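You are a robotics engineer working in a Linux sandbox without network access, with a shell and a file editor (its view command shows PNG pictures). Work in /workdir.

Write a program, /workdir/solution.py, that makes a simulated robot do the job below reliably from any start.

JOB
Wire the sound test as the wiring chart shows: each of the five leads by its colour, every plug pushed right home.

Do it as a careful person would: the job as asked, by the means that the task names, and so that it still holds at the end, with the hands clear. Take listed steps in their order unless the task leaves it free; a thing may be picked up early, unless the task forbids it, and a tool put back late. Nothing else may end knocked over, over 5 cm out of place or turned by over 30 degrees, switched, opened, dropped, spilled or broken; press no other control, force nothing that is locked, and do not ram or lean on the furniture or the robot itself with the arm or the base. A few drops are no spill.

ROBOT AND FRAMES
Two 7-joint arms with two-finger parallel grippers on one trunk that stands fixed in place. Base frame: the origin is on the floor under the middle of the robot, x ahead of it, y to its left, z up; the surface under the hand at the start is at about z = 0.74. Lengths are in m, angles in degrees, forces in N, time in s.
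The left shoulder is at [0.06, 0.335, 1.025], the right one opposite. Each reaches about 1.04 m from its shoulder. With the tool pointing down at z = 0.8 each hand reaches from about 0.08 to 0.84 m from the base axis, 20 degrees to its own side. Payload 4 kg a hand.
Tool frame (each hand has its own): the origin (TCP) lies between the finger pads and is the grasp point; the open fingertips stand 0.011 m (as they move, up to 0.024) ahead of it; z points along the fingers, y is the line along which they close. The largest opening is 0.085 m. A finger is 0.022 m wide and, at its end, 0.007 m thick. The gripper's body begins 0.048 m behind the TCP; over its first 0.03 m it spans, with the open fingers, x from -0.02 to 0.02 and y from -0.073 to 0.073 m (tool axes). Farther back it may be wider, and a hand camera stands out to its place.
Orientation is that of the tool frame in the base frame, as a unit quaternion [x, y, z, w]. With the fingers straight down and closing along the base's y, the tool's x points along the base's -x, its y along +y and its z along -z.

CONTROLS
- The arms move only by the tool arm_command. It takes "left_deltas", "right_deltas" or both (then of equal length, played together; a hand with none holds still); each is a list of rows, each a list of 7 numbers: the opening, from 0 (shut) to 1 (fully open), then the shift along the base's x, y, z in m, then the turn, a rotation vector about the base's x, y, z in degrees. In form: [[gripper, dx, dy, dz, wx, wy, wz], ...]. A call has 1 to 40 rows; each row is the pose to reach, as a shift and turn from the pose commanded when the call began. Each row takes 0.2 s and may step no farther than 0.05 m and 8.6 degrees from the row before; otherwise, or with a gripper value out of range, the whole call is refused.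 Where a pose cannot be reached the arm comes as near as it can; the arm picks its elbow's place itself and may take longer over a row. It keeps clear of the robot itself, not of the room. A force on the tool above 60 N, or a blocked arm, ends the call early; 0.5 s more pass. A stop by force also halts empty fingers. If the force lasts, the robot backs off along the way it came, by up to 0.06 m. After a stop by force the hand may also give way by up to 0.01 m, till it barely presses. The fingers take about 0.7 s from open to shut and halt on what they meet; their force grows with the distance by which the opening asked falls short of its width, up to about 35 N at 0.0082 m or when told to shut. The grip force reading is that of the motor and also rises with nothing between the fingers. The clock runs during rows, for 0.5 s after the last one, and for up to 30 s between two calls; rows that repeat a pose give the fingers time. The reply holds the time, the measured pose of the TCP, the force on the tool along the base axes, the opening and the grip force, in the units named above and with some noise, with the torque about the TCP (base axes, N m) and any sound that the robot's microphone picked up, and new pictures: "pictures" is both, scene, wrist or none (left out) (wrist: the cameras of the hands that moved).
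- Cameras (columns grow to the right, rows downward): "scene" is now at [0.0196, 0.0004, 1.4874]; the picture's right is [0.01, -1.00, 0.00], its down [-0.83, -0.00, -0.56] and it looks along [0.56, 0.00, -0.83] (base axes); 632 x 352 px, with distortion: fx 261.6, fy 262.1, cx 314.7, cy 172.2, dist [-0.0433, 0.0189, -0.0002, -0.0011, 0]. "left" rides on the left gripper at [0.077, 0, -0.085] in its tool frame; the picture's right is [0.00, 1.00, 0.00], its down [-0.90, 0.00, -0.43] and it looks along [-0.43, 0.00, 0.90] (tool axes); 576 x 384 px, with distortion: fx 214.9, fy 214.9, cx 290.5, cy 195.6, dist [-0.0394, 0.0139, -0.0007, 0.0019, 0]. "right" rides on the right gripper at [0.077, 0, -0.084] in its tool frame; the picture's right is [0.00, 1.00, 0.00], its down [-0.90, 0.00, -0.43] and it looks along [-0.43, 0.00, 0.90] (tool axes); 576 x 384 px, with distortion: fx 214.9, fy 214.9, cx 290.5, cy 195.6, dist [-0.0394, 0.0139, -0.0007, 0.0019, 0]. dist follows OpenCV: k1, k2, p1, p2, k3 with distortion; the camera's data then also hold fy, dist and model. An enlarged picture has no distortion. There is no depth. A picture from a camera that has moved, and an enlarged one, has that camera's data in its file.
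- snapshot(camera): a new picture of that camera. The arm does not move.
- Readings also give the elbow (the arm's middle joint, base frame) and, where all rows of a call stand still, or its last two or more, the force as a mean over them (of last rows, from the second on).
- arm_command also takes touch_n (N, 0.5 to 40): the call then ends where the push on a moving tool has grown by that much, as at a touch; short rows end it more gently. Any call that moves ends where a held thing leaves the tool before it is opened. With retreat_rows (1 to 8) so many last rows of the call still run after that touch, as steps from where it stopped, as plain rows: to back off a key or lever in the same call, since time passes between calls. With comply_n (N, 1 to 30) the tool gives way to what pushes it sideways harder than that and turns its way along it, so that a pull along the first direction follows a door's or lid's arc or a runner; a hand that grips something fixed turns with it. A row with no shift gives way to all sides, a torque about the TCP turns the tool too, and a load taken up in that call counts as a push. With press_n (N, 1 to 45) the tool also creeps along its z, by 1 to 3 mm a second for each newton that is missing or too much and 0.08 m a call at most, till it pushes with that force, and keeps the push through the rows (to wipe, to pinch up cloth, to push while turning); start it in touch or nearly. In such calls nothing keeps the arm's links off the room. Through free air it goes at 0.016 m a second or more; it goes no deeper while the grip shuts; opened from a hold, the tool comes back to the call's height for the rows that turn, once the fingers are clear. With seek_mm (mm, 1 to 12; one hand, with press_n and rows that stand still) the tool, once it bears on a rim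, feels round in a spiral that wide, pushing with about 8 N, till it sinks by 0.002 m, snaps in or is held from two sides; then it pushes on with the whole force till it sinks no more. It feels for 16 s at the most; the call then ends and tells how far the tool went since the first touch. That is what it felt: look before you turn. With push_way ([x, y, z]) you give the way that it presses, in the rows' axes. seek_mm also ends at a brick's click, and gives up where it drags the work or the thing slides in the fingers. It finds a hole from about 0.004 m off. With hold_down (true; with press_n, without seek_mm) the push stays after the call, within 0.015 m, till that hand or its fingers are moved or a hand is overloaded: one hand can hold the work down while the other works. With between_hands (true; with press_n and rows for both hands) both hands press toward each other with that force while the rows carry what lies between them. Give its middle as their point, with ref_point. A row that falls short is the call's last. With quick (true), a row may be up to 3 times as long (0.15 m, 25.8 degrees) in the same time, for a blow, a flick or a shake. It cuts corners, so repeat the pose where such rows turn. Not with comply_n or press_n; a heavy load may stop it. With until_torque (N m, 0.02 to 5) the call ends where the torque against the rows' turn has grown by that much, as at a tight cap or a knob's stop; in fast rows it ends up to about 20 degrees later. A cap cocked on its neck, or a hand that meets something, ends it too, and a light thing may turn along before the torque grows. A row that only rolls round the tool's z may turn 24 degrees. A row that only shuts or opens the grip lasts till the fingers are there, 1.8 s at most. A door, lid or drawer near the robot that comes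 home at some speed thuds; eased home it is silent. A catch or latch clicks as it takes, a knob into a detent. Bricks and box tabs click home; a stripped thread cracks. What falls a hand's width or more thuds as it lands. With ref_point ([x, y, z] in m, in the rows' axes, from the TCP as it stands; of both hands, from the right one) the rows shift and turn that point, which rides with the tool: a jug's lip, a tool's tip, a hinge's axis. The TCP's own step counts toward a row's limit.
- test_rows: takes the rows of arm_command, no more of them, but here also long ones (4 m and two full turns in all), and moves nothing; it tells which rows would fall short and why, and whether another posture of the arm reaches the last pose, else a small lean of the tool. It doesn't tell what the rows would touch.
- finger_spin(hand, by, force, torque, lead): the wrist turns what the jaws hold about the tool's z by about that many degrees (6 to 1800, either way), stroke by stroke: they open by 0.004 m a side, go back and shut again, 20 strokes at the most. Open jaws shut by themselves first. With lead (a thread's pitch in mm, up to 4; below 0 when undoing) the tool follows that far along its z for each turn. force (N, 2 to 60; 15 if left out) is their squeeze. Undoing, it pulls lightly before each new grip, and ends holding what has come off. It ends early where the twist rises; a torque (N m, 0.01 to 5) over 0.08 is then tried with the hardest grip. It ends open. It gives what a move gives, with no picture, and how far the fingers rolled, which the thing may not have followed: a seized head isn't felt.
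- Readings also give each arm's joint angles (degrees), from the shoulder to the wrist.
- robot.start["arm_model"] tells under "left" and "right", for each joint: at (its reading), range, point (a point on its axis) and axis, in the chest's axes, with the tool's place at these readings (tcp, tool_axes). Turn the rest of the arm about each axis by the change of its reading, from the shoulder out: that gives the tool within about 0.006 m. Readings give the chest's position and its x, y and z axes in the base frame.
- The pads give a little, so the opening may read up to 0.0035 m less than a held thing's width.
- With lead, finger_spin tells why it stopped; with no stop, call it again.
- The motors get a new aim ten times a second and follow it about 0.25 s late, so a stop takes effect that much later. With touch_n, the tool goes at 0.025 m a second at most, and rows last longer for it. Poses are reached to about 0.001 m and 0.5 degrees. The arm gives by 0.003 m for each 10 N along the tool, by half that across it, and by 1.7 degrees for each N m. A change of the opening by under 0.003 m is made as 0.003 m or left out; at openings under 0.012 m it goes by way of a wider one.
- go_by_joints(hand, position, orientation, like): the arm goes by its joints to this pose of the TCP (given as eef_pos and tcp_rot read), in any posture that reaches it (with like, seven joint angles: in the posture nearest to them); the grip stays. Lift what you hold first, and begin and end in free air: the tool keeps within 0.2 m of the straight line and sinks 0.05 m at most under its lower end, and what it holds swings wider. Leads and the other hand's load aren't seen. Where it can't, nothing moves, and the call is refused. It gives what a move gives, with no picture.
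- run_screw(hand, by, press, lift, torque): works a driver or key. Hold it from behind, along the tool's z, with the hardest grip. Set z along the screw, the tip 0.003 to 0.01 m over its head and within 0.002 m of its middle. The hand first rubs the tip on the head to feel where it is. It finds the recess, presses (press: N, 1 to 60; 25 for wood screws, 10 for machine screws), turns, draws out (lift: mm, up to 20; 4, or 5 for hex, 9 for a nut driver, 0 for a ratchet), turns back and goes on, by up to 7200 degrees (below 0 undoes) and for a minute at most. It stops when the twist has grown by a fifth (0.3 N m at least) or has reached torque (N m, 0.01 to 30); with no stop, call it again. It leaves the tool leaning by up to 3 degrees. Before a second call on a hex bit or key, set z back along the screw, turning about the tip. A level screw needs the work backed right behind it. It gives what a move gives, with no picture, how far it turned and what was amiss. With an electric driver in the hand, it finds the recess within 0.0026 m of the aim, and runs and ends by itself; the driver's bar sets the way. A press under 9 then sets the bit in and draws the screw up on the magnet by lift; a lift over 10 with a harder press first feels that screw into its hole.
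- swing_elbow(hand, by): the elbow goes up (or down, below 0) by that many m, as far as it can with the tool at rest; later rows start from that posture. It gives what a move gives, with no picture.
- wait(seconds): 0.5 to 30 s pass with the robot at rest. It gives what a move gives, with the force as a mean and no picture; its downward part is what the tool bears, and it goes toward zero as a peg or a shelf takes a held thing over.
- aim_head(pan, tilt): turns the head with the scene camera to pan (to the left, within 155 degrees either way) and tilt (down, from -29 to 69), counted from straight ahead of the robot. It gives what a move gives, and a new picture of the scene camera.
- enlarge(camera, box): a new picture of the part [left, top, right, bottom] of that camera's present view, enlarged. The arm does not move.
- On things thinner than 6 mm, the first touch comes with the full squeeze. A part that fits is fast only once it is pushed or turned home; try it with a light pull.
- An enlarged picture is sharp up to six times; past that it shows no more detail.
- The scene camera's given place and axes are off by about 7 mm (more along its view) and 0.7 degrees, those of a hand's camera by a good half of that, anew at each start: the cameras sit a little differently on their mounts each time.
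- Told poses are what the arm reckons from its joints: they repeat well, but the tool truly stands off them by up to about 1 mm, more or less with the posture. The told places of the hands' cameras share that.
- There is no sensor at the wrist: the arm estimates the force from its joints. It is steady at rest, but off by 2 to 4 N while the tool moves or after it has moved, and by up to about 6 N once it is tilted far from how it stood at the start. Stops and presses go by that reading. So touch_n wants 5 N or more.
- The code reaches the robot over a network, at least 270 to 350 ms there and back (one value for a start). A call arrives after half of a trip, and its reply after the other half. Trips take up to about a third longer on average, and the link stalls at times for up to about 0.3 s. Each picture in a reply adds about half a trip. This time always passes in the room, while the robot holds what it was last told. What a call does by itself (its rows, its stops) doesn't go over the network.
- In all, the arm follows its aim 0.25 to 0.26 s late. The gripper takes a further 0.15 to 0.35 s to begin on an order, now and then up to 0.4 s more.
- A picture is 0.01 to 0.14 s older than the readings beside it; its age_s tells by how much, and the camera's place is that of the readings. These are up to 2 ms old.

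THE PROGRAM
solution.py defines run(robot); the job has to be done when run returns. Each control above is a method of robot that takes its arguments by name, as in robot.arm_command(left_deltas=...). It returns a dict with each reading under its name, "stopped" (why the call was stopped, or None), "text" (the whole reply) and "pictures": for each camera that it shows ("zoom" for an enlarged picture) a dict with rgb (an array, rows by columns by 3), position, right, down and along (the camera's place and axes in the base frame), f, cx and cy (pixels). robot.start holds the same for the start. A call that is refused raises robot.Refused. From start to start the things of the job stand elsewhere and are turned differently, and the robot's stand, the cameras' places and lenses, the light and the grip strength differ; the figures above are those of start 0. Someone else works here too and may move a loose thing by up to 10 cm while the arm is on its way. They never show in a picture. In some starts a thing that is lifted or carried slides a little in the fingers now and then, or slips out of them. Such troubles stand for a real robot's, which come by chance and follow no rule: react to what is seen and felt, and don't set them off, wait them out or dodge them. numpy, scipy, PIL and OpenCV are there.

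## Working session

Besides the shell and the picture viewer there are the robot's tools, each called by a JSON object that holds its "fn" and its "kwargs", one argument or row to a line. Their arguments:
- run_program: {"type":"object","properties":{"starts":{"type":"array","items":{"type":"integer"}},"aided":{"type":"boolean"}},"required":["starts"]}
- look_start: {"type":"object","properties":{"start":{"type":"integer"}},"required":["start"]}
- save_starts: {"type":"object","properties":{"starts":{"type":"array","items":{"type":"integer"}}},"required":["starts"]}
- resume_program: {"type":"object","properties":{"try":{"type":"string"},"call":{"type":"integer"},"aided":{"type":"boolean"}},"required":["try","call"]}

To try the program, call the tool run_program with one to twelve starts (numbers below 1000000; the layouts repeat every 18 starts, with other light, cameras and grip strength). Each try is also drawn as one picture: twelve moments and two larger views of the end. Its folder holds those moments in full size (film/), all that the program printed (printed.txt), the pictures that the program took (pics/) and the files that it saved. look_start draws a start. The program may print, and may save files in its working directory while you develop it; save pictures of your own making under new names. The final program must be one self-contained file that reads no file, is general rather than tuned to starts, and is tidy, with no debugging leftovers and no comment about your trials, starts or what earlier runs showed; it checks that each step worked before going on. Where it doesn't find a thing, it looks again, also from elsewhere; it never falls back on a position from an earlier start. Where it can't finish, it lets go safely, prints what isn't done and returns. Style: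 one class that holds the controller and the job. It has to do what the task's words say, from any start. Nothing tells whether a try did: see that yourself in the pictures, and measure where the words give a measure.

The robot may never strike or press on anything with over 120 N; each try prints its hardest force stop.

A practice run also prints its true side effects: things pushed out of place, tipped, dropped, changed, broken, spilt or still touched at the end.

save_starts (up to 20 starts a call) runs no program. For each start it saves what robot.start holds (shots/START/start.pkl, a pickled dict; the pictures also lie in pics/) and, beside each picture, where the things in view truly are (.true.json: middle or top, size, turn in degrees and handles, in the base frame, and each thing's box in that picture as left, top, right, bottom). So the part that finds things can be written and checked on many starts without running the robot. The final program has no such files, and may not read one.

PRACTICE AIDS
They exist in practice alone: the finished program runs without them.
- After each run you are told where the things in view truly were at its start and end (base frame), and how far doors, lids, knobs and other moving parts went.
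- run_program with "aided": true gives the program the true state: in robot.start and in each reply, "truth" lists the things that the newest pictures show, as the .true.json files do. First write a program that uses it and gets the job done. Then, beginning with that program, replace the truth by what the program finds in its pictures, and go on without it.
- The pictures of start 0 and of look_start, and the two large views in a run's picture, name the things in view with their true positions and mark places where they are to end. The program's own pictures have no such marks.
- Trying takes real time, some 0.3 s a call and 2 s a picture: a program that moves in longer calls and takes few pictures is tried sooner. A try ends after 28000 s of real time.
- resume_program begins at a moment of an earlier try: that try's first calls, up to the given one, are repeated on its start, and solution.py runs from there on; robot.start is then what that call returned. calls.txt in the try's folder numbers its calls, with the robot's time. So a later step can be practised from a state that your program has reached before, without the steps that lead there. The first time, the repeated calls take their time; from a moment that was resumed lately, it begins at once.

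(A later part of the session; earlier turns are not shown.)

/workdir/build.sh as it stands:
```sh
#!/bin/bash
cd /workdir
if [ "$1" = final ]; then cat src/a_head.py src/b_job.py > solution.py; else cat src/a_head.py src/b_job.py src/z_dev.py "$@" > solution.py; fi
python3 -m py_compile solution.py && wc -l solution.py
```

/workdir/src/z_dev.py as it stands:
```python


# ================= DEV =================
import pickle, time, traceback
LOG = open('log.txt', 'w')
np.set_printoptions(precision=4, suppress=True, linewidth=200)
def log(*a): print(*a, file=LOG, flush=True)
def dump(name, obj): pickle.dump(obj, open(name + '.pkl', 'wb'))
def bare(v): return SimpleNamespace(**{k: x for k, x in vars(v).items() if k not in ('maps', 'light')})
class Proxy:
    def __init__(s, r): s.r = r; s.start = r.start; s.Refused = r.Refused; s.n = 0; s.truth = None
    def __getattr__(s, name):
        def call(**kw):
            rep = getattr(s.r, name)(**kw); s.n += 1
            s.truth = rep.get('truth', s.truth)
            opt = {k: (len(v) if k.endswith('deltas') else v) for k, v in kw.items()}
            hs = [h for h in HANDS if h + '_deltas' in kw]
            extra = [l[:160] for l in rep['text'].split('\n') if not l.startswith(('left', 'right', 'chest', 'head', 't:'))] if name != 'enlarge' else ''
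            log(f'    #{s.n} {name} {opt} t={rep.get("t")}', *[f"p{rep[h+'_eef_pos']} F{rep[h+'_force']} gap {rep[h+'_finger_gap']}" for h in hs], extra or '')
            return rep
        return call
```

View /workdir/runs/013_start1/film.png

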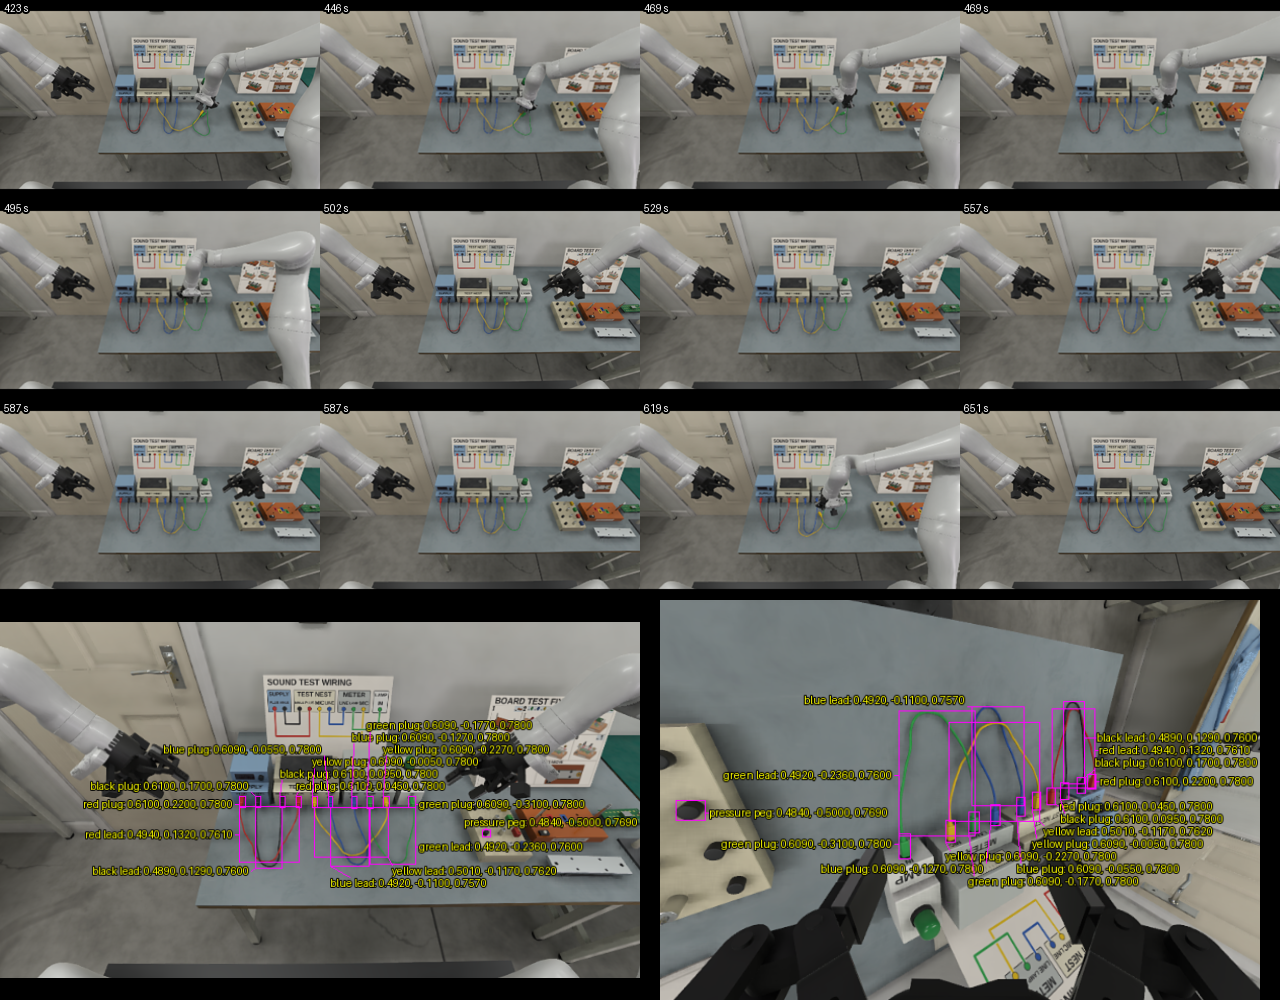

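```bash
cd /workdir && ./build.sh src/y_dev.py
```

```text
1215 solution.py
```

{"fn": "run_program", "kwargs": {
  "starts": [23,24,25,26,27,28,29,30,31,32,33,34],
  "aided": true
}}

```text
start 23: the program ran to its end; ended at 839 s after 412 calls; force stops 0; side effects: none; picture: runs/014_start23/film.png
truly, at the start (base frame, m): red lead middle [0.431, 0.211, 0.744]; red plug middle [0.553, 0.192, 0.747], turned -109.0 degrees; red plug middle [0.54, 0.142, 0.747], turned -109.0 degrees; black lead middle [0.442, 0.298, 0.744]; black plug middle [0.561, 0.351, 0.747], turned -76.0 degrees; black plug middle [0.564, 0.298, 0.747], turned -80.0 degrees; yellow lead middle [0.435, -0.123, 0.745]; yellow plug middle [0.536, -0.048, 0.747], turned -62.0 degrees; yellow plug middle [0.558, -0.098, 0.747], turned -68.0 degrees; blue lead middle [0.419, 0.052, 0.743]; blue plug middle [0.544, 0.049, 0.747], turned -104.0 degrees; blue plug middle [0.532, -0.004, 0.747], turned -104.0 degrees; green lead middle [0.387, -0.15, 0.744]; green plug middle [0.508, -0.184, 0.747], turned -111.0 degrees; green plug middle [0.483, -0.228, 0.747], turned -121.0 degrees
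truly, at the end (base frame, m): red lead middle [0.497, 0.227, 0.764]; red plug middle [0.609, 0.32, 0.78], turned -90.0 degrees; red plug middle [0.609, 0.145, 0.78], turned -90.0 degrees; black lead middle [0.492, 0.229, 0.773]; black plug middle [0.609, 0.195, 0.78], turned -90.0 degrees; black plug middle [0.608, 0.27, 0.78], turned -90.0 degrees; yellow lead middle [0.5, -0.019, 0.762]; yellow plug middle [0.609, 0.095, 0.78], turned -89.0 degrees; yellow plug middle [0.609, -0.127, 0.78], turned -90.0 degrees; blue lead middle [0.489, 0.018, 0.759]; blue plug middle [0.609, 0.045, 0.78], turned -90.0 degrees; blue plug middle [0.609, -0.027, 0.78], turned -90.0 degrees; green lead middle [0.502, -0.138, 0.763]; green plug middle [0.609, -0.21, 0.78], turned -90.0 degrees; green plug middle [0.609, -0.077, 0.78], turned -90.0 degrees; pressure peg middle [0.484, -0.4, 0.769], turned -90.0 degrees
wired 10 rounds 27 real 1398

start 24: the program ran to its end; ended at 929 s after 452 calls; force stops 0; side effects: none; picture: runs/014_start24/film.png
truly, at the start (base frame, m): red lead middle [0.394, 0.065, 0.743]; red plug middle [0.515, 0.103, 0.747], turned -85.0 degrees; red plug middle [0.52, 0.049, 0.747], turned -85.0 degrees; black lead middle [0.356, 0.268, 0.743]; black plug middle [0.483, 0.263, 0.747], turned -104.0 degrees; black plug middle [0.469, 0.211, 0.747], turned -104.0 degrees; yellow lead middle [0.351, -0.082, 0.744]; yellow plug middle [0.475, -0.109, 0.747], turned -113.0 degrees; yellow plug middle [0.45, -0.157, 0.747], turned -115.0 degrees; blue lead middle [0.375, -0.029, 0.744]; blue plug middle [0.493, 0.012, 0.747], turned -83.0 degrees; blue plug middle [0.501, -0.041, 0.747], turned -86.0 degrees; green lead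 middle [0.363, -0.238, 0.743]; green plug middle [0.488, -0.229, 0.747], turned -98.0 degrees; green plug middle [0.481, -0.282, 0.747], turned -98.0 degrees; pressure peg middle [0.434, -0.45, 0.769], turned -90.0 degrees
truly, at the end (base frame, m): red lead middle [0.445, 0.177, 0.76]; red plug middle [0.56, 0.27, 0.78], turned -90.0 degrees; red plug middle [0.56, 0.095, 0.78], turned -90.0 degrees; black lead middle [0.44, 0.183, 0.758]; black plug middle [0.558, 0.22, 0.78], turned -90.0 degrees; black plug middle [0.56, 0.145, 0.78], turned -90.0 degrees; yellow lead middle [0.451, -0.067, 0.76]; yellow plug middle [0.559, 0.045, 0.78], turned -90.0 degrees; yellow plug middle [0.559, -0.177, 0.78], turned -90.0 degrees; blue lead middle [0.439, -0.03, 0.76]; blue plug middle [0.559, -0.005, 0.78], turned -90.0 degrees; blue plug middle [0.559, -0.077, 0.78], turned -90.0 degrees; green lead middle [0.441, -0.191, 0.76]; green plug middle [0.559, -0.127, 0.78], turned -90.0 degrees; green plug middle [0.559, -0.26, 0.78], turned -90.0 degrees; pressure peg middle [0.434, -0.45, 0.769], turned -90.0 degrees
wired 10 rounds 27 real 1585

start 25: the program ran to its end; ended at 1166 s after 548 calls; force stops 0; side effects: none; picture: runs/014_start25/film.png
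truly, at the start (base frame, m): red lead middle [0.398, 0.107, 0.743]; red plug middle [0.523, 0.127, 0.747], turned -92.0 degrees; red plug middle [0.52, 0.073, 0.747], turned -93.0 degrees; black lead middle [0.375, 0.32, 0.743]; black plug middle [0.501, 0.312, 0.747], turned -106.0 degrees; black plug middle [0.486, 0.26, 0.747], turned -106.0 degrees; yellow lead middle [0.351, -0.159, 0.744]; yellow plug middle [0.464, -0.095, 0.747], turned -69.0 degrees; yellow plug middle [0.471, -0.146, 0.747], turned -69.0 degrees; blue lead middle [0.376, 0.045, 0.744]; blue plug middle [0.5, 0.035, 0.747], turned -105.0 degrees; blue plug middle [0.487, -0.018, 0.747], turned -106.0 degrees; green lead middle [0.397, -0.217, 0.743]; green plug middle [0.521, -0.202, 0.747], turned -92.0 degrees; green plug middle [0.517, -0.256, 0.747], turned -96.0 degrees; pressure peg middle [0.434, -0.45, 0.769], turned -90.0 degrees
truly, at the end (base frame, m): red lead middle [0.444, 0.183, 0.761]; red plug middle [0.56, 0.27, 0.78], turned -90.0 degrees; red plug middle [0.56, 0.095, 0.78], turned -90.0 degrees; black lead middle [0.44, 0.182, 0.761]; black plug middle [0.56, 0.22, 0.78], turned -90.0 degrees; black plug middle [0.56, 0.145, 0.78], turned -90.0 degrees; yellow lead middle [0.45, -0.065, 0.763]; yellow plug middle [0.559, 0.045, 0.78], turned -90.0 degrees; yellow plug middle [0.559, -0.177, 0.78], turned -90.0 degrees; blue lead middle [0.439, -0.032, 0.76]; blue plug middle [0.559, -0.005, 0.78], turned -90.0 degrees; blue plug middle [0.559, -0.077, 0.78], turned -90.0 degrees; green lead middle [0.441, -0.195, 0.761]; green plug middle [0.559, -0.127, 0.78], turned -90.0 degrees; green plug middle [0.559, -0.26, 0.78], turned -90.0 degrees; pressure peg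 middle [0.434, -0.45, 0.769], turned -90.0 degrees
wired 10 rounds 30 real 1957

start 26: the program ran to its end; ended at 603 s after 310 calls; force stops 0; side effects: none; picture: runs/014_start26/film.png
truly, at the start (base frame, m): red lead middle [0.448, 0.16, 0.743]; red plug middle [0.573, 0.182, 0.747], turned -92.0 degrees; red plug middle [0.571, 0.128, 0.747], turned -92.0 degrees; black lead middle [0.406, 0.236, 0.743]; black plug middle [0.525, 0.278, 0.747], turned -83.0 degrees; black plug middle [0.532, 0.224, 0.747], turned -83.0 degrees; yellow lead middle [0.382, -0.072, 0.744]; yellow plug middle [0.507, -0.058, 0.747], turned -93.0 degrees; yellow plug middle [0.502, -0.111, 0.747], turned -96.0 degrees; blue lead middle [0.386, -0.018, 0.743]; blue plug middle [0.49, 0.05, 0.747], turned -65.0 degrees; blue plug middle [0.509, 0.005, 0.747], turned -77.0 degrees; green lead middle [0.423, -0.277, 0.743]; green plug middle [0.518, -0.194, 0.747], turned -62.0 degrees; green plug middle [0.544, -0.242, 0.747], turned -62.0 degrees; pressure peg middle [0.53, -0.45, 0.769], turned -90.0 degrees
truly, at the end (base frame, m): red lead middle [0.494, 0.184, 0.762]; red plug middle [0.61, 0.27, 0.78], turned -90.0 degrees; red plug middle [0.61, 0.095, 0.78], turned -90.0 degrees; black lead middle [0.49, 0.167, 0.761]; black plug middle [0.61, 0.22, 0.78], turned -90.0 degrees; black plug middle [0.61, 0.145, 0.78], turned -90.0 degrees; yellow lead middle [0.503, -0.057, 0.758]; yellow plug middle [0.609, 0.045, 0.78], turned -90.0 degrees; yellow plug middle [0.609, -0.177, 0.78], turned -90.0 degrees; blue lead middle [0.489, -0.05, 0.761]; blue plug middle [0.609, -0.005, 0.78], turned -90.0 degrees; blue plug middle [0.609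, -0.077, 0.78], turned -90.0 degrees; green lead middle [0.491, -0.192, 0.761]; green plug middle [0.609, -0.127, 0.78], turned -90.0 degrees; green plug middle [0.609, -0.26, 0.78], turned -90.0 degrees; pressure peg middle [0.484, -0.45, 0.769], turned -90.0 degrees
wired 10 rounds 19 real 1011

start 27: the program ran to its end; ended at 542 s after 279 calls; force stops 0; side effects: none; picture: runs/014_start27/film.png
truly, at the start (base frame, m): red lead middle [0.443, 0.122, 0.743]; red plug middle [0.562, 0.164, 0.747], turned -83.0 degrees; red plug middle [0.569, 0.111, 0.747], turned -83.0 degrees; black lead middle [0.393, 0.287, 0.743]; black plug middle [0.518, 0.269, 0.747], turned -110.0 degrees; black plug middle [0.5, 0.218, 0.747], turned -110.0 degrees; yellow lead middle [0.426, -0.109, 0.744]; yellow plug middle [0.551, -0.095, 0.747], turned -96.0 degrees; yellow plug middle [0.545, -0.149, 0.747], turned -96.0 degrees; blue lead middle [0.412, -0.036, 0.743]; blue plug middle [0.528, 0.014, 0.747], turned -79.0 degrees; blue plug middle [0.538, -0.039, 0.747], turned -79.0 degrees; green lead middle [0.321, -0.139, 0.742]; green plug middle [0.445, -0.117, 0.747], turned -94.0 degrees; green plug middle [0.442, -0.171, 0.747], turned -93.0 degrees; pressure peg middle [0.53, -0.45, 0.769], turned -90.0 degrees
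truly, at the end (base frame, m): red lead middle [0.494, 0.182, 0.762]; red plug middle [0.61, 0.27, 0.78], turned -90.0 degrees; red plug middle [0.61, 0.095, 0.78], turned -90.0 degrees; black lead middle [0.495, 0.19, 0.762]; black plug middle [0.61, 0.145, 0.78], turned -90.0 degrees; black plug middle [0.61, 0.22, 0.78], turned -90.0 degrees; yellow lead middle [0.5, -0.065, 0.764]; yellow plug middle [0.609, 0.045, 0.78], turned -90.0 degrees; yellow plug middle [0.609, -0.177, 0.78], turned -90.0 degrees; blue lead middle [0.489, -0.031, 0.759]; blue plug middle [0.609, -0.005, 0.78], turned -90.0 degrees; blue plug middle [0.609, -0.077, 0.78], turned -90.0 degrees; green lead middle [0.491, -0.196, 0.761]; green plug middle [0.609, -0.127, 0.78], turned -90.0 degrees; green plug middle [0.609, -0.26, 0.78], turned -90.0 degrees; pressure peg middle [0.484, -0.45, 0.769], turned -90.0 degrees
wired 10 rounds 17 real 915

start 28: the program ran to its end; ended at 1811 s after 770 calls; force stops 0; side effects: none; picture: runs/014_start28/film.png
truly, at the start (base frame, m): red lead middle [0.442, 0.064, 0.743]; red plug middle [0.565, 0.094, 0.747], turned -88.0 degrees; red plug middle [0.566, 0.04, 0.747], turned -88.0 degrees; black lead middle [0.411, 0.232, 0.743]; black plug middle [0.527, 0.18, 0.747], turned -127.0 degrees; black plug middle [0.494, 0.137, 0.747], turned -127.0 degrees; yellow lead middle [0.458, -0.164, 0.743]; yellow plug middle [0.58, -0.136, 0.747], turned -90.0 degrees; yellow plug middle [0.58, -0.19, 0.747], turned -90.0 degrees; blue lead middle [0.479, -0.02, 0.743]; blue plug middle [0.602, -0.044, 0.747], turned -113.0 degrees; blue plug middle [0.581, -0.093, 0.747], turned -113.0 degrees; green lead middle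 [0.458, -0.258, 0.743]; green plug middle [0.58, -0.226, 0.747], turned -88.0 degrees; green plug middle [0.582, -0.28, 0.747], turned -88.0 degrees; pressure peg middle [0.488, -0.5, 0.769], turned -90.0 degrees
truly, at the end (base frame, m): red lead middle [0.528, 0.054, 0.752]; red plug middle [0.579, -0.044, 0.749], turned -149.0 degrees; red plug middle [0.66, 0.045, 0.78], turned -90.0 degrees; black lead middle [0.487, 0.1, 0.744]; black plug middle [0.607, 0.093, 0.747], turned -92.0 degrees; black plug middle [0.598, 0.158, 0.747], turned -68.0 degrees; yellow lead middle [0.555, -0.11, 0.757]; yellow plug middle [0.658, -0.005, 0.78], turned -90.0 degrees; yellow plug middle [0.659, -0.227, 0.78], turned -91.0 degrees; blue lead middle [0.541, -0.084, 0.755]; blue plug middle [0.659, -0.055, 0.78], turned -90.0 degrees; blue plug middle [0.659, -0.127, 0.78], turned -90.0 degrees; green lead middle [0.541, -0.246, 0.761]; green plug middle [0.659, -0.177, 0.78], turned -90.0 degrees; green plug middle [0.659, -0.31, 0.78], turned -90.0 degrees; pressure peg middle [0.534, -0.5, 0.769], turned -90.0 degrees
Not finished: too many attempts failed. Sockets not wired, counted from the left: [1, 2, 3]
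wired 7 rounds 45 real 3049

start 29: the program ran to its end; ended at 408 s after 204 calls; force stops 0; side effects: none; picture: runs/014_start29/film.png
truly, at the start (base frame, m): red lead middle [0.461, 0.225, 0.744]; red plug middle [0.588, 0.21, 0.747], turned -110.0 degrees; red plug middle [0.568, 0.158, 0.747], turned -106.0 degrees; black lead middle [0.438, 0.231, 0.744]; black plug middle [0.523, 0.32, 0.747], turned -61.0 degrees; black plug middle [0.559, 0.278, 0.747], turned -56.0 degrees; yellow lead middle [0.473, -0.019, 0.745]; yellow plug middle [0.601, -0.035, 0.747], turned -106.0 degrees; yellow plug middle [0.575, -0.083, 0.747], turned -105.0 degrees; blue lead middle [0.481, 0.036, 0.743]; blue plug middle [0.589, 0.099, 0.747], turned -71.0 degrees; blue plug middle [0.606, 0.048, 0.747], turned -75.0 degrees; green lead middle [0.461, -0.17, 0.743]; green plug middle [0.587, -0.168, 0.747], turned -101.0 degrees; green plug middle [0.576, -0.221, 0.747], turned -101.0 degrees; pressure peg middle [0.488, -0.4, 0.769], turned -90.0 degrees
truly, at the end (base frame, m): red lead middle [0.551, 0.231, 0.787]; red plug middle [0.659, 0.32, 0.78], turned -90.0 degrees; red plug middle [0.658, 0.145, 0.78], turned -90.0 degrees; black lead middle [0.561, 0.192, 0.761]; black plug middle [0.659, 0.27, 0.78], turned -90.0 degrees; black plug middle [0.66, 0.195, 0.78], turned -90.0 degrees; yellow lead middle [0.551, -0.017, 0.762]; yellow plug middle [0.659, 0.095, 0.78], turned -90.0 degrees; yellow plug middle [0.659, -0.127, 0.78], turned -90.0 degrees; blue lead middle [0.54, 0.025, 0.759]; blue plug middle [0.659, 0.045, 0.78], turned -90.0 degrees; blue plug middle [0.659, -0.027, 0.78], turned -90.0 degrees; green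 lead middle [0.541, -0.141, 0.761]; green plug middle [0.659, -0.077, 0.78], turned -90.0 degrees; green plug middle [0.659, -0.21, 0.78], turned -90.0 degrees; pressure peg middle [0.534, -0.4, 0.769], turned -90.0 degrees
wired 10 rounds 14 real 695

start 30: the program ran to its end; ended at 995 s after 433 calls; force stops 0; side effects: none; picture: runs/014_start30/film.png
truly, at the start (base frame, m): red lead middle [0.34, 0.117, 0.743]; red plug middle [0.459, 0.161, 0.747], turned -82.0 degrees; red plug middle [0.466, 0.107, 0.747], turned -82.0 degrees; black lead middle [0.351, 0.256, 0.743]; black plug middle [0.466, 0.309, 0.747], turned -78.0 degrees; black plug middle [0.478, 0.256, 0.747], turned -78.0 degrees; yellow lead middle [0.385, -0.076, 0.743]; yellow plug middle [0.51, -0.063, 0.747], turned -96.0 degrees; yellow plug middle [0.504, -0.116, 0.747], turned -96.0 degrees; blue lead middle [0.378, 0.031, 0.743]; blue plug middle [0.499, 0.065, 0.747], turned -87.0 degrees; blue plug middle [0.502, 0.011, 0.747], turned -87.0 degrees; green lead middle [0.361, -0.216, 0.743]; green plug middle [0.485, -0.2, 0.747], turned -95.0 degrees; green plug middle [0.48, -0.254, 0.747], turned -95.0 degrees; pressure peg middle [0.434, -0.45, 0.769], turned -90.0 degrees
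truly, at the end (base frame, m): red lead middle [0.444, 0.182, 0.76]; red plug middle [0.56, 0.27, 0.78], turned -90.0 degrees; red plug middle [0.56, 0.095, 0.78], turned -90.0 degrees; black lead middle [0.41, 0.198, 0.752]; black plug middle [0.56, 0.22, 0.78], turned -90.0 degrees; black plug middle [0.491, 0.14, 0.747], turned -80.0 degrees; yellow lead middle [0.417, -0.131, 0.751]; yellow plug middle [0.51, -0.063, 0.747], turned -95.0 degrees; yellow plug middle [0.559, -0.177, 0.78], turned -90.0 degrees; blue lead middle [0.413, 0.01, 0.752]; blue plug middle [0.499, 0.066, 0.747], turned -91.0 degrees; blue plug middle [0.559, -0.005, 0.78], turned -90.0 degrees; green lead middle [0.413, -0.259, 0.752]; green plug middle [0.497, -0.212, 0.747], turned -92.0 degrees; green plug middle [0.559, -0.26, 0.78], turned -90.0 degrees; pressure peg middle [0.434, -0.45, 0.769], turned -90.0 degrees
Not finished: no loose plug is to be seen. Sockets not wired, counted from the left: [3, 5, 7, 8]
wired 6 rounds 36 real 1688

start 31: the program ran to its end; ended at 1801 s after 866 calls; force stops 0; side effects: none; picture: runs/014_start31/film.png
truly, at the start (base frame, m): red lead middle [0.367, 0.146, 0.743]; red plug middle [0.489, 0.182, 0.747], turned -86.0 degrees; red plug middle [0.493, 0.128, 0.747], turned -86.0 degrees; black lead middle [0.366, 0.293, 0.743]; black plug middle [0.492, 0.281, 0.747], turned -108.0 degrees; black plug middle [0.476, 0.229, 0.747], turned -108.0 degrees; yellow lead middle [0.359, -0.101, 0.743]; yellow plug middle [0.485, -0.094, 0.747], turned -100.0 degrees; yellow plug middle [0.476, -0.148, 0.747], turned -100.0 degrees; blue lead middle [0.327, 0.041, 0.743]; blue plug middle [0.452, 0.043, 0.747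], turned -101.0 degrees; blue plug middle [0.442, -0.01, 0.747], turned -101.0 degrees; green lead middle [0.397, -0.189, 0.743]; green plug middle [0.521, -0.212, 0.747], turned -113.0 degrees; green plug middle [0.5, -0.262, 0.747], turned -113.0 degrees; pressure peg middle [0.526, -0.45, 0.769], turned -90.0 degrees
truly, at the end (base frame, m): red lead middle [0.444, 0.187, 0.76]; red plug middle [0.56, 0.27, 0.78], turned -90.0 degrees; red plug middle [0.56, 0.095, 0.78], turned -90.0 degrees; black lead middle [0.372, 0.212, 0.744]; black plug middle [0.493, 0.219, 0.747], turned -98.0 degrees; black plug middle [0.493, 0.155, 0.747], turned -104.0 degrees; yellow lead middle [0.45, -0.066, 0.763]; yellow plug middle [0.559, 0.045, 0.78], turned -90.0 degrees; yellow plug middle [0.559, -0.177, 0.78], turned -90.0 degrees; blue lead middle [0.44, -0.026, 0.76]; blue plug middle [0.559, -0.005, 0.78], turned -90.0 degrees; blue plug middle [0.559, -0.077, 0.78], turned -90.0 degrees; green lead middle [0.441, -0.192, 0.761]; green plug middle [0.559, -0.127, 0.78], turned -90.0 degrees; green plug middle [0.559, -0.26, 0.78], turned -90.0 degrees; pressure peg middle [0.434, -0.45, 0.769], turned -90.0 degrees
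Not finished: too many attempts failed. Sockets not wired, counted from the left: [2, 3]
wired 8 rounds 45 real 3019

start 32: the program ran to its end; ended at 775 s after 376 calls; force stops 0; side effects: none; picture: runs/014_start32/film.png
truly, at the start (base frame, m): red lead middle [0.374, 0.139, 0.743]; red plug middle [0.501, 0.132, 0.747], turned -105.0 degrees; red plug middle [0.486, 0.08, 0.747], turned -105.0 degrees; black lead middle [0.343, 0.226, 0.743]; black plug middle [0.454, 0.287, 0.747], turned -73.0 degrees; black plug middle [0.469, 0.235, 0.747], turned -74.0 degrees; yellow lead middle [0.349, -0.103, 0.743]; yellow plug middle [0.473, -0.116, 0.747], turned -108.0 degrees; yellow plug middle [0.457, -0.167, 0.747], turned -108.0 degrees; blue lead middle [0.352, -0.018, 0.743]; blue plug middle [0.473, 0.018, 0.747], turned -86.0 degrees; blue plug middle [0.477, -0.036, 0.747], turned -86.0 degrees; green lead middle [0.4, -0.272, 0.743]; green plug middle [0.523, -0.244, 0.747], turned -90.0 degrees; green plug middle [0.523, -0.298, 0.747], turned -90.0 degrees; pressure peg middle [0.48, -0.45, 0.769], turned -90.0 degrees
truly, at the end (base frame, m): red lead middle [0.444, 0.184, 0.762]; red plug middle [0.56, 0.27, 0.78], turned -90.0 degrees; red plug middle [0.56, 0.095, 0.78], turned -90.0 degrees; black lead middle [0.44, 0.167, 0.76]; black plug middle [0.56, 0.22, 0.78], turned -90.0 degrees; black plug middle [0.56, 0.145, 0.78], turned -90.0 degrees; yellow lead middle [0.45, -0.065, 0.763]; yellow plug middle [0.559, 0.045, 0.78], turned -90.0 degrees; yellow plug middle [0.559, -0.177, 0.78], turned -90.0 degrees; blue lead middle [0.439, -0.049, 0.759]; blue plug middle [0.559, -0.005, 0.78], turned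 -90.0 degrees; blue plug middle [0.559, -0.077, 0.78], turned -90.0 degrees; green lead middle [0.441, -0.19, 0.761]; green plug middle [0.559, -0.127, 0.78], turned -90.0 degrees; green plug middle [0.559, -0.26, 0.78], turned -90.0 degrees; pressure peg middle [0.434, -0.45, 0.769], turned -90.0 degrees
wired 10 rounds 22 real 1227

start 33: the program ran to its end; ended at 963 s after 461 calls; force stops 0; side effects: none; picture: runs/014_start33/film.png
truly, at the start (base frame, m): red lead middle [0.486, 0.135, 0.743]; red plug middle [0.603, 0.183, 0.747], turned -80.0 degrees; red plug middle [0.613, 0.13, 0.747], turned -80.0 degrees; black lead middle [0.439, 0.263, 0.743]; black plug middle [0.561, 0.297, 0.747], turned -87.0 degrees; black plug middle [0.564, 0.243, 0.747], turned -87.0 degrees; yellow lead middle [0.489, -0.156, 0.743]; yellow plug middle [0.607, -0.116, 0.747], turned -84.0 degrees; yellow plug middle [0.613, -0.169, 0.747], turned -84.0 degrees; blue lead middle [0.471, 0.002, 0.743]; blue plug middle [0.584, 0.056, 0.747], turned -77.0 degrees; blue plug middle [0.596, 0.004, 0.747], turned -77.0 degrees; green lead middle [0.418, -0.233, 0.743]; green plug middle [0.542, -0.213, 0.747], turned -93.0 degrees; green plug middle [0.539, -0.267, 0.747], turned -93.0 degrees
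truly, at the end (base frame, m): red lead middle [0.544, 0.183, 0.761]; red plug middle [0.66, 0.27, 0.78], turned -90.0 degrees; red plug middle [0.66, 0.095, 0.78], turned -90.0 degrees; black lead middle [0.539, 0.193, 0.76]; black plug middle [0.66, 0.22, 0.78], turned -90.0 degrees; black plug middle [0.66, 0.145, 0.78], turned -90.0 degrees; yellow lead middle [0.551, -0.069, 0.761]; yellow plug middle [0.659, 0.045, 0.78], turned -89.0 degrees; yellow plug middle [0.659, -0.177, 0.78], turned -91.0 degrees; blue lead middle [0.547, -0.06, 0.777]; blue plug middle [0.659, -0.005, 0.78], turned -90.0 degrees; blue plug middle [0.659, -0.077, 0.78], turned -90.0 degrees; green lead middle [0.541, -0.195, 0.761]; green plug middle [0.659, -0.127, 0.78], turned -90.0 degrees; green plug middle [0.659, -0.26, 0.78], turned -90.0 degrees; pressure peg middle [0.534, -0.45, 0.769], turned -90.0 degrees
wired 10 rounds 25 real 1591

start 34: the program ran to its end; ended at 1537 s after 734 calls; force stops 0; side effects: none; picture: runs/014_start34/film.png
truly, at the start (base frame, m): red lead middle [0.398, 0.081, 0.744]; red plug middle [0.518, 0.123, 0.747], turned -82.0 degrees; red plug middle [0.523, 0.069, 0.747], turned -85.0 degrees; black lead middle [0.364, 0.255, 0.743]; black plug middle [0.49, 0.265, 0.747], turned -98.0 degrees; black plug middle [0.483, 0.212, 0.747], turned -98.0 degrees; yellow lead middle [0.317, -0.1, 0.743]; yellow plug middle [0.441, -0.081, 0.747], turned -94.0 degrees; yellow plug middle [0.437, -0.135, 0.747], turned -94.0 degrees; blue lead middle [0.353, 0.018, 0.743]; blue plug middle [0.478, 0.026, 0.747], turned -98.0 degrees; blue plug middle [0.472, -0.026, 0.747], turned -100.0 degrees; green lead middle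 [0.391, -0.234, 0.743]; green plug middle [0.515, -0.254, 0.747], turned -112.0 degrees; green plug middle [0.495, -0.305, 0.747], turned -112.0 degrees
truly, at the end (base frame, m): red lead middle [0.461, 0.141, 0.762]; red plug middle [0.56, 0.27, 0.78], turned -89.0 degrees; red plug middle [0.56, 0.095, 0.78], turned -90.0 degrees; black lead middle [0.443, 0.203, 0.76]; black plug middle [0.56, 0.22, 0.78], turned -90.0 degrees; black plug middle [0.56, 0.145, 0.78], turned -90.0 degrees; yellow lead middle [0.451, -0.064, 0.761]; yellow plug middle [0.559, 0.045, 0.78], turned -90.0 degrees; yellow plug middle [0.559, -0.177, 0.78], turned -90.0 degrees; blue lead middle [0.449, -0.004, 0.759]; blue plug middle [0.559, -0.005, 0.78], turned -90.0 degrees; blue plug middle [0.559, -0.077, 0.78], turned -90.0 degrees; green lead middle [0.441, -0.192, 0.761]; green plug middle [0.559, -0.127, 0.78], turned -89.0 degrees; green plug middle [0.559, -0.26, 0.78], turned -90.0 degrees; pressure peg middle [0.434, -0.45, 0.769], turned -90.0 degrees
wired 10 rounds 40 real 2550
```

```bash
cd /workdir; python3 sumlog.py runs/014_start2{3,4,6,7,9} | cut -c1-330
```

```text
== runs/014_start23
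1:red3 ok [0.7 0.5 1.6] | 2:blue5 ok [1.3 0.6 0.9] | 3:blue6 stage[0.08-0.075] | 4:yellow4 ok [1.4 0.5 0.9] | 5:blue6 ok [ 1.5 -0.1 0.7] | 6:green9 PICK right ok shift=28 yaw=-75 seats=False gap=26.0 entry=None tips=1.5 spare=16.4 room=41.0  DRAW [-28. -28.   0.] gap 0.0032
7:green7 stage[0.11-0.35] | 8:yellow8 ok [1.4 0.2 1.2] | 9:green7 #142   p[0.4861, -0.2475, 0.7716] gap 0.026 ["row 12 (right hand):  ok [1.8 0.5 1.3] | 10:green9 ok [0.4 0.1 1.8] | 11:red0 ok [-0.5 0.7 2. ] | 12:black1 SEAT black 1 snap False short 2.9 follows 0.2 off [-2.9 -0.4  0.8] SEAT black 1 snap False short -1.9 follows 
13:black2 FIT 1.0 [ 5.6 -0.1  0.3] SEAT black 2 snap False short 3.4 follows 0.2 off [-3.4  0.8  0.1] ok [ 7.9 0.8 -0.4] | 14:black1 PICK left ok shift=-160 yaw=35 seats=False offset=-2.0 gap=16.5 entry=None tips=1.5 spare=43.8 room=-9.5 TOW [-41. -29.   0.] PINNED #237   p[0.4289, 0.2292, 0.7697] gap 0.0032 ["row 7 (left hand):
15:black1 #250   p[0.5568, 0.3038, 0.7768] gap 0.0216 ["row 3 (left hand):  PICK left FAILED shift=-12 yaw=16 seats=False offset=-2.0 gap=22.0 entry=-6.0 tips=1.5 spare=41.0 room=-13.1 PINNED
16:black1 #263   p[0.5521, 0.3041, 0.776] gap 0.0216 ["row 3 (left hand):  PICK left FAILED shift=-20 yaw=18 seats=False offset=-2.0 gap=22.0 entry=-3.0 tips=1.5 spare=41.0 room=-10.4 PINNED
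17:black1 #276   p[0.5517, 0.3051, 0.7758] gap 0.0219 ["row 3 (left hand):  PICK left FAILED shift=-20 yaw=19 seats=False offset=-2.0 gap=22.0 entry=-4.0 tips=1.5 spare=41.0 room=-11.2 PINNED
18:black1 #289   p[0.5533, 0.3071, 0.776] gap 0.0219 ["row 3 (left hand):  PICK left FAILED shift=-20 yaw=21 seats=False offset=-2.0 gap=22.0 entry=-5.0 tips=1.5 spare=41.0 room=-12.1 PINNED
19:black1 #297   p[0.4535, 0.2424, 0.7713] gap 0.0133 ["row 12 (left hand):  PICK left ok shift=-139 yaw=35 seats=False offset=-0.2 gap=13.4 entry=None tips=1.5 spare=43.5 room=-10.8 TOW [-41. -28.   0.] PINNED #300   p[0.4161, 0.214, 0.7749] gap 0.0 ["row 14 (left hand): 
20:black1 FIT 0.5 [ 1.8 -1.1 -1.1] FIT 0.63 [ 1.4 -1.7 -0.3] #315   p[0.5499, 0.306, 0.7758] gap 0.0216 ["row 3 (left hand):  PICK left FAILED shift=-20 yaw=26 seats=False offset=-2.0 gap=22.0 entry=-9.0 tips=1.5 spare=41.0 room=-16.7 PINNED
21:black1 FIT 0.82 [ 2.  -3.6 -0.2] PICK left ok shift=-141 yaw=43 seats=False offset=-0.3 gap=12.9 entry=None tips=1.5 spare=43.9 room=-9.9 TOW [-37. -34.   0.] PINNED #327   p[0.4412, 0.2276, 0.7681] gap 0.0 ['row 5 (left hand): the held thing left the tool; the commanded pose is now the measured one']
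22:black1 PICK left ok shift=-129 yaw=42 seats=False gap=12.9 entry=None tips=1.5 spare=43.6 room=-12.4 TOW [-37. -33.   0.] PINNED #337   p[0.4597, 0.2354, 0.7714] gap 0.0027 ["row 5 (left hand): 
23:black1 PICK left ok shift=-146 yaw=56 seats=False offset=-2.3 gap=16.9 entry=None tips=1.5 spare=43.9 room=-12.8 TOW [-28. -41.   0.] PINNED #348   p[0.4278, 0.1921, 0.7707] gap 0.0024 ["row 10 (left hand): 
24:black1 FIT 0.96 [ 3.7 -1.9  0. ] PICK left ok shift=-12 yaw=50 seats=False offset=2.0 gap=22.0 entry=None tips=1.5 spare=41.0 room=-3.0  DRAW [-40.  -0.   0.] gap 0.0136
25:black1 SEAT black 1 snap False short 2.6 follows 0.4 off [-2.6 -0.2  1.1] SEAT black 1 snap False short -3.4 follows 0.4 off [ 3.4  1.  -0.7]
26:black1 SEAT black 1 snap False short 3.4 follows 0.2 off [-3.4  0.8  0.9] ok [ 7.5 0.6 -0.6]
== runs/014_start24
1:black2 ok [ 3.4 -0.3 -1.6] | 2:black1 SEAT black 1 snap False short 2.7 follows 0.2 off [-2.7  0.  -0.6] SEAT black 1 snap False short -1.6 follows 0.1 off [ 1.6 -0.2 -0.7]
3:yellow8 ok [1.4 0.4 1.3] | 4:black1 SEAT black 1 snap False short 2.3 follows 0.1 off [-2.3  0.4 -0.2] SEAT black 1 snap False short -2.2 follows 0.1 off [ 2.2  0.  -0.8]
5:blue5 ok [ 2.8 -0.2 -0. ] | 6:green9 ok [1.1 0. 1.4] | 7:black1 PICK left ok shift=-12 yaw=-1 seats=False offset=-0.0 gap=26.0 entry=None tips=1.5 spare=41.0 room=41.0  DRAW [-40.  -0.   0.] gap 0.0136
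8:green7 stage[0.08-0.245] #151   p[0.486, -0.2159, 0.769] gap 0.0136 ["row 6 (right hand): 
9:green7 stage[0.08-0.245] #164   p[0.4861, -0.2158, 0.7684] gap 0.0136 ["row 7 (right hand): 
10:yellow4 stage[0.08-0.13] #177   p[0.486, -0.1018, 0.7681] gap 0.0136 ["row 7 (right hand): 
11:yellow4 stage[0.065-0.135] #190   p[0.5018, -0.1071, 0.7676] gap 0.0136 ["row 7 (right hand): 
12:red0 stage[0.0650.07] #203   p[0.5005, 0.0983, 0.7683] gap 0.0136 ["row 8 (left hand): 
13:red0 stage[0.0650.07] #216   p[0.5004, 0.099, 0.7678] gap 0.0136 ["row 7 (left hand): 
14:red3 stage[0.0650.02] #229   p[0.5004, 0.0476, 0.7684] gap 0.0136 ["row 6 (left hand): 
15:red3 stage[0.0650.02] #242   p[0.5005, 0.0486, 0.7689] gap 0.0136 ["row 7 (left hand): 
16:green7 ok [1.3 0.9 0.9] | 17:yellow4 ok [1.7 0.7 0.7] | 18:blue6 ok [1.9 0.9 0.6] | 19:red3 PICK left ok shift=-59 yaw=5 seats=False offset=0.1 gap=20.3 entry=None tips=1.5 spare=43.9 room=18.3 TOW [-50.  -4.   0.] PINNED
20:red3 ok [ 1.1 -0.1 0.6] | 21:red0 PICK left ok shift=-6 yaw=-8 offset=2.0 gap=22.0 entry=6.0 tips=4.8 spare=20.7 room=-13.3 PINNED ok [1.2 1. 3.3] | 22:black1 PICK left ok shift=2 yaw=9 offset=-2.0 gap=22.0 entry=-8.0 tips=4.8 spare=41.0 room=-15.5  SEAT black 1 snap False short 2.6 follows 0.2 off [-2.6  0.3  0.2] SEAT black
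23:black1 SEAT black 1 snap False short 3.2 follows 0.2 off [-3.2  0.1 -0.3] SEAT black 1 snap False short -2.5 follows 0.1 off [ 2.5  0.3 -1. ]
24:black1 PICK left ok shift=10 yaw=-12 seats=False gap=26.0 entry=None tips=1.5 spare=22.8 room=34.7  DRAW [-28. -28.   0.] gap 0.0136
25:black1 SEAT black 1 snap False short 2.9 follows 0.1 off [-2.9  0.7 -0.6] SEAT black 1 snap False short -3.4 follows 0.2 off [ 3.4  0.3 -0.7]
26:black1 SEAT black 1 snap False short 2.6 follows 0.1 off [-2.6 -0.2 -0.6] ok [10.1 0.2 -1.5]
== runs/014_start26
1:green9 ok [1.1 0.4 1. ] | 2:red3 HOLD True match 0.92 slid [ 0.   0.7 -3.7] tilt 12.6 [-0.3  0.7 24.8] true-est [ 0.1 -0.6  1.7] yaw 1.0 tilt 107 ok [3.2 1.8 3.6] | 3:black2 ok [0.9 0.4 1. ] | 4:black1 SEAT black 1 snap False short 2.5 follows 0.2 off [-2.5 -0.   0.1] SEAT black 1 snap False short 3.3 follows 0.1 off [-3.3  0.
5:black1 SEAT black 1 snap False short 2.1 follows 0.2 off [-2.1  0.4  1.1] SEAT black 1 snap False short 3.2 follows 0.2 off [-3.2 -0.1 -0. ]
6:red0 ok [ 0.5 -0.1 1.9] | 7:black1 PICK left ok shift=-12 yaw=3 seats=False offset=-0.0 gap=26.0 entry=None tips=1.5 spare=41.0 room=6.4  DRAW [-20. -35.   0.] gap 0.0137
8:green7 stage[0.095-0.24] #152   p[0.5211, -0.2126, 0.7694] gap 0.0137 ["row 6 (right hand): 
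9:yellow8 ok [1.3 0. 1. ] | 10:green7 ok [0.7 1. 2.4] | 11:yellow4 stage[0.14-0.14] #197   p[0.4761, -0.1127, 0.7676] gap 0.0137 ["row 8 (right hand): 
12:blue5 stage[0.1250.035] | 13:blue5 stage[0.1250.035] | 14:yellow4 stage[0.125-0.12] | 15:yellow4 ok [0.9 0.6 1.5] | 16:blue6 PICK right ok shift=-6 yaw=42 offset=-2.0 gap=22.4 entry=0.0 tips=4.8 spare=38.3 room=-3.7  ok [1.9 0.6 1.2] | 17:blue5 ok [ 1.3 -0.2 2. ] | 18:black1 ok [1.8 0.1 0.6]
== runs/014_start27
1:red3 ok [ 0.8 -0.3 2.2] | 2:green9 ok [0.6 0.3 1.2] | 3:blue5 ok [ 1. -0.3 1.3] | 4:yellow4 ok [1.3 0.4 1.5] | 5:black2 stage[0.110.28] PICK left ok shift=-2 yaw=-20 offset=-2.0 gap=22.0 entry=0.0 tips=4.8 spare=27.5 room=-4.9  #97   p[0.5045, 0.3074, 0.7707] gap 0.0136 ["row 8 (left hand): 
6:black1 PICK left ok shift=2 yaw=2 offset=2.0 gap=22.0 entry=0.0 tips=4.8 spare=8.0 room=-5.9  ok [ 1.4 -0.2 0.5] | 7:black2 stage[0.0950.275] #130   p[0.5211, 0.3024, 0.7673] gap 0.0136 ["row 8 (left hand): 
8:red0 ok [-0. 0.5 2.4] | 9:black2 SEAT black 2 snap False short 1.6 follows 0.2 off [-1.6  0.2 -0.2] SEAT black 2 snap False short 3.2 follows 0.2 off [-3.2  0.2 -0.6]
10:black2 ok [0.9 0.5 0.9] | 11:blue6 ok [1.9 0.4 1. ] | 12:yellow8 ok [1.1 0.5 1.3] | 13:green7 #231   p[0.4428, -0.0958, 0.7772] gap 0.024 ["row 4 (right hand):  PICK right FAILED shift=-6 yaw=42 offset=0.7 gap=23.6 entry=40.0 tips=4.8 spare=37.4 room=-22.1 PINNED
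14:green7 #244   p[0.4428, -0.0913, 0.7775] gap 0.0248 ["row 3 (right hand):  PICK right FAILED shift=-2 yaw=42 offset=0.1 gap=24.8 entry=40.0 tips=4.8 spare=37.5 room=-22.4 PINNED
15:green7 PICK right ok shift=-20 yaw=42 seats=False offset=2.1 gap=30.0 entry=None tips=1.5 spare=36.9 room=36.9 PINNED DRAW [-40.  -0.   0.] gap 0.014
16:green7 ok [0.6 0.6 2. ]
== runs/014_start29
1:red3 ok [0.5 0. 1.3] | 2:yellow8 ok [1.3 0.5 0.4] | 3:green7 ok [0.5 1. 1.8] | 4:green9 ok [0.7 0.7 1.6] | 5:blue6 stage[0.065-0.07] | 6:blue5 ok [ 1.7 -0.3 1.1] | 7:yellow4 ok [1.1 0.4 1.3] | 8:blue6 ok [1. 1. 1.3] | 9:black1 ok [1. 0.3 1.1] | 10:red0 ok [0.7 0.5 1.9] | 13:black2 HOLD True match 0.84 slid [2.2 0.1 1. ] tilt 8
```

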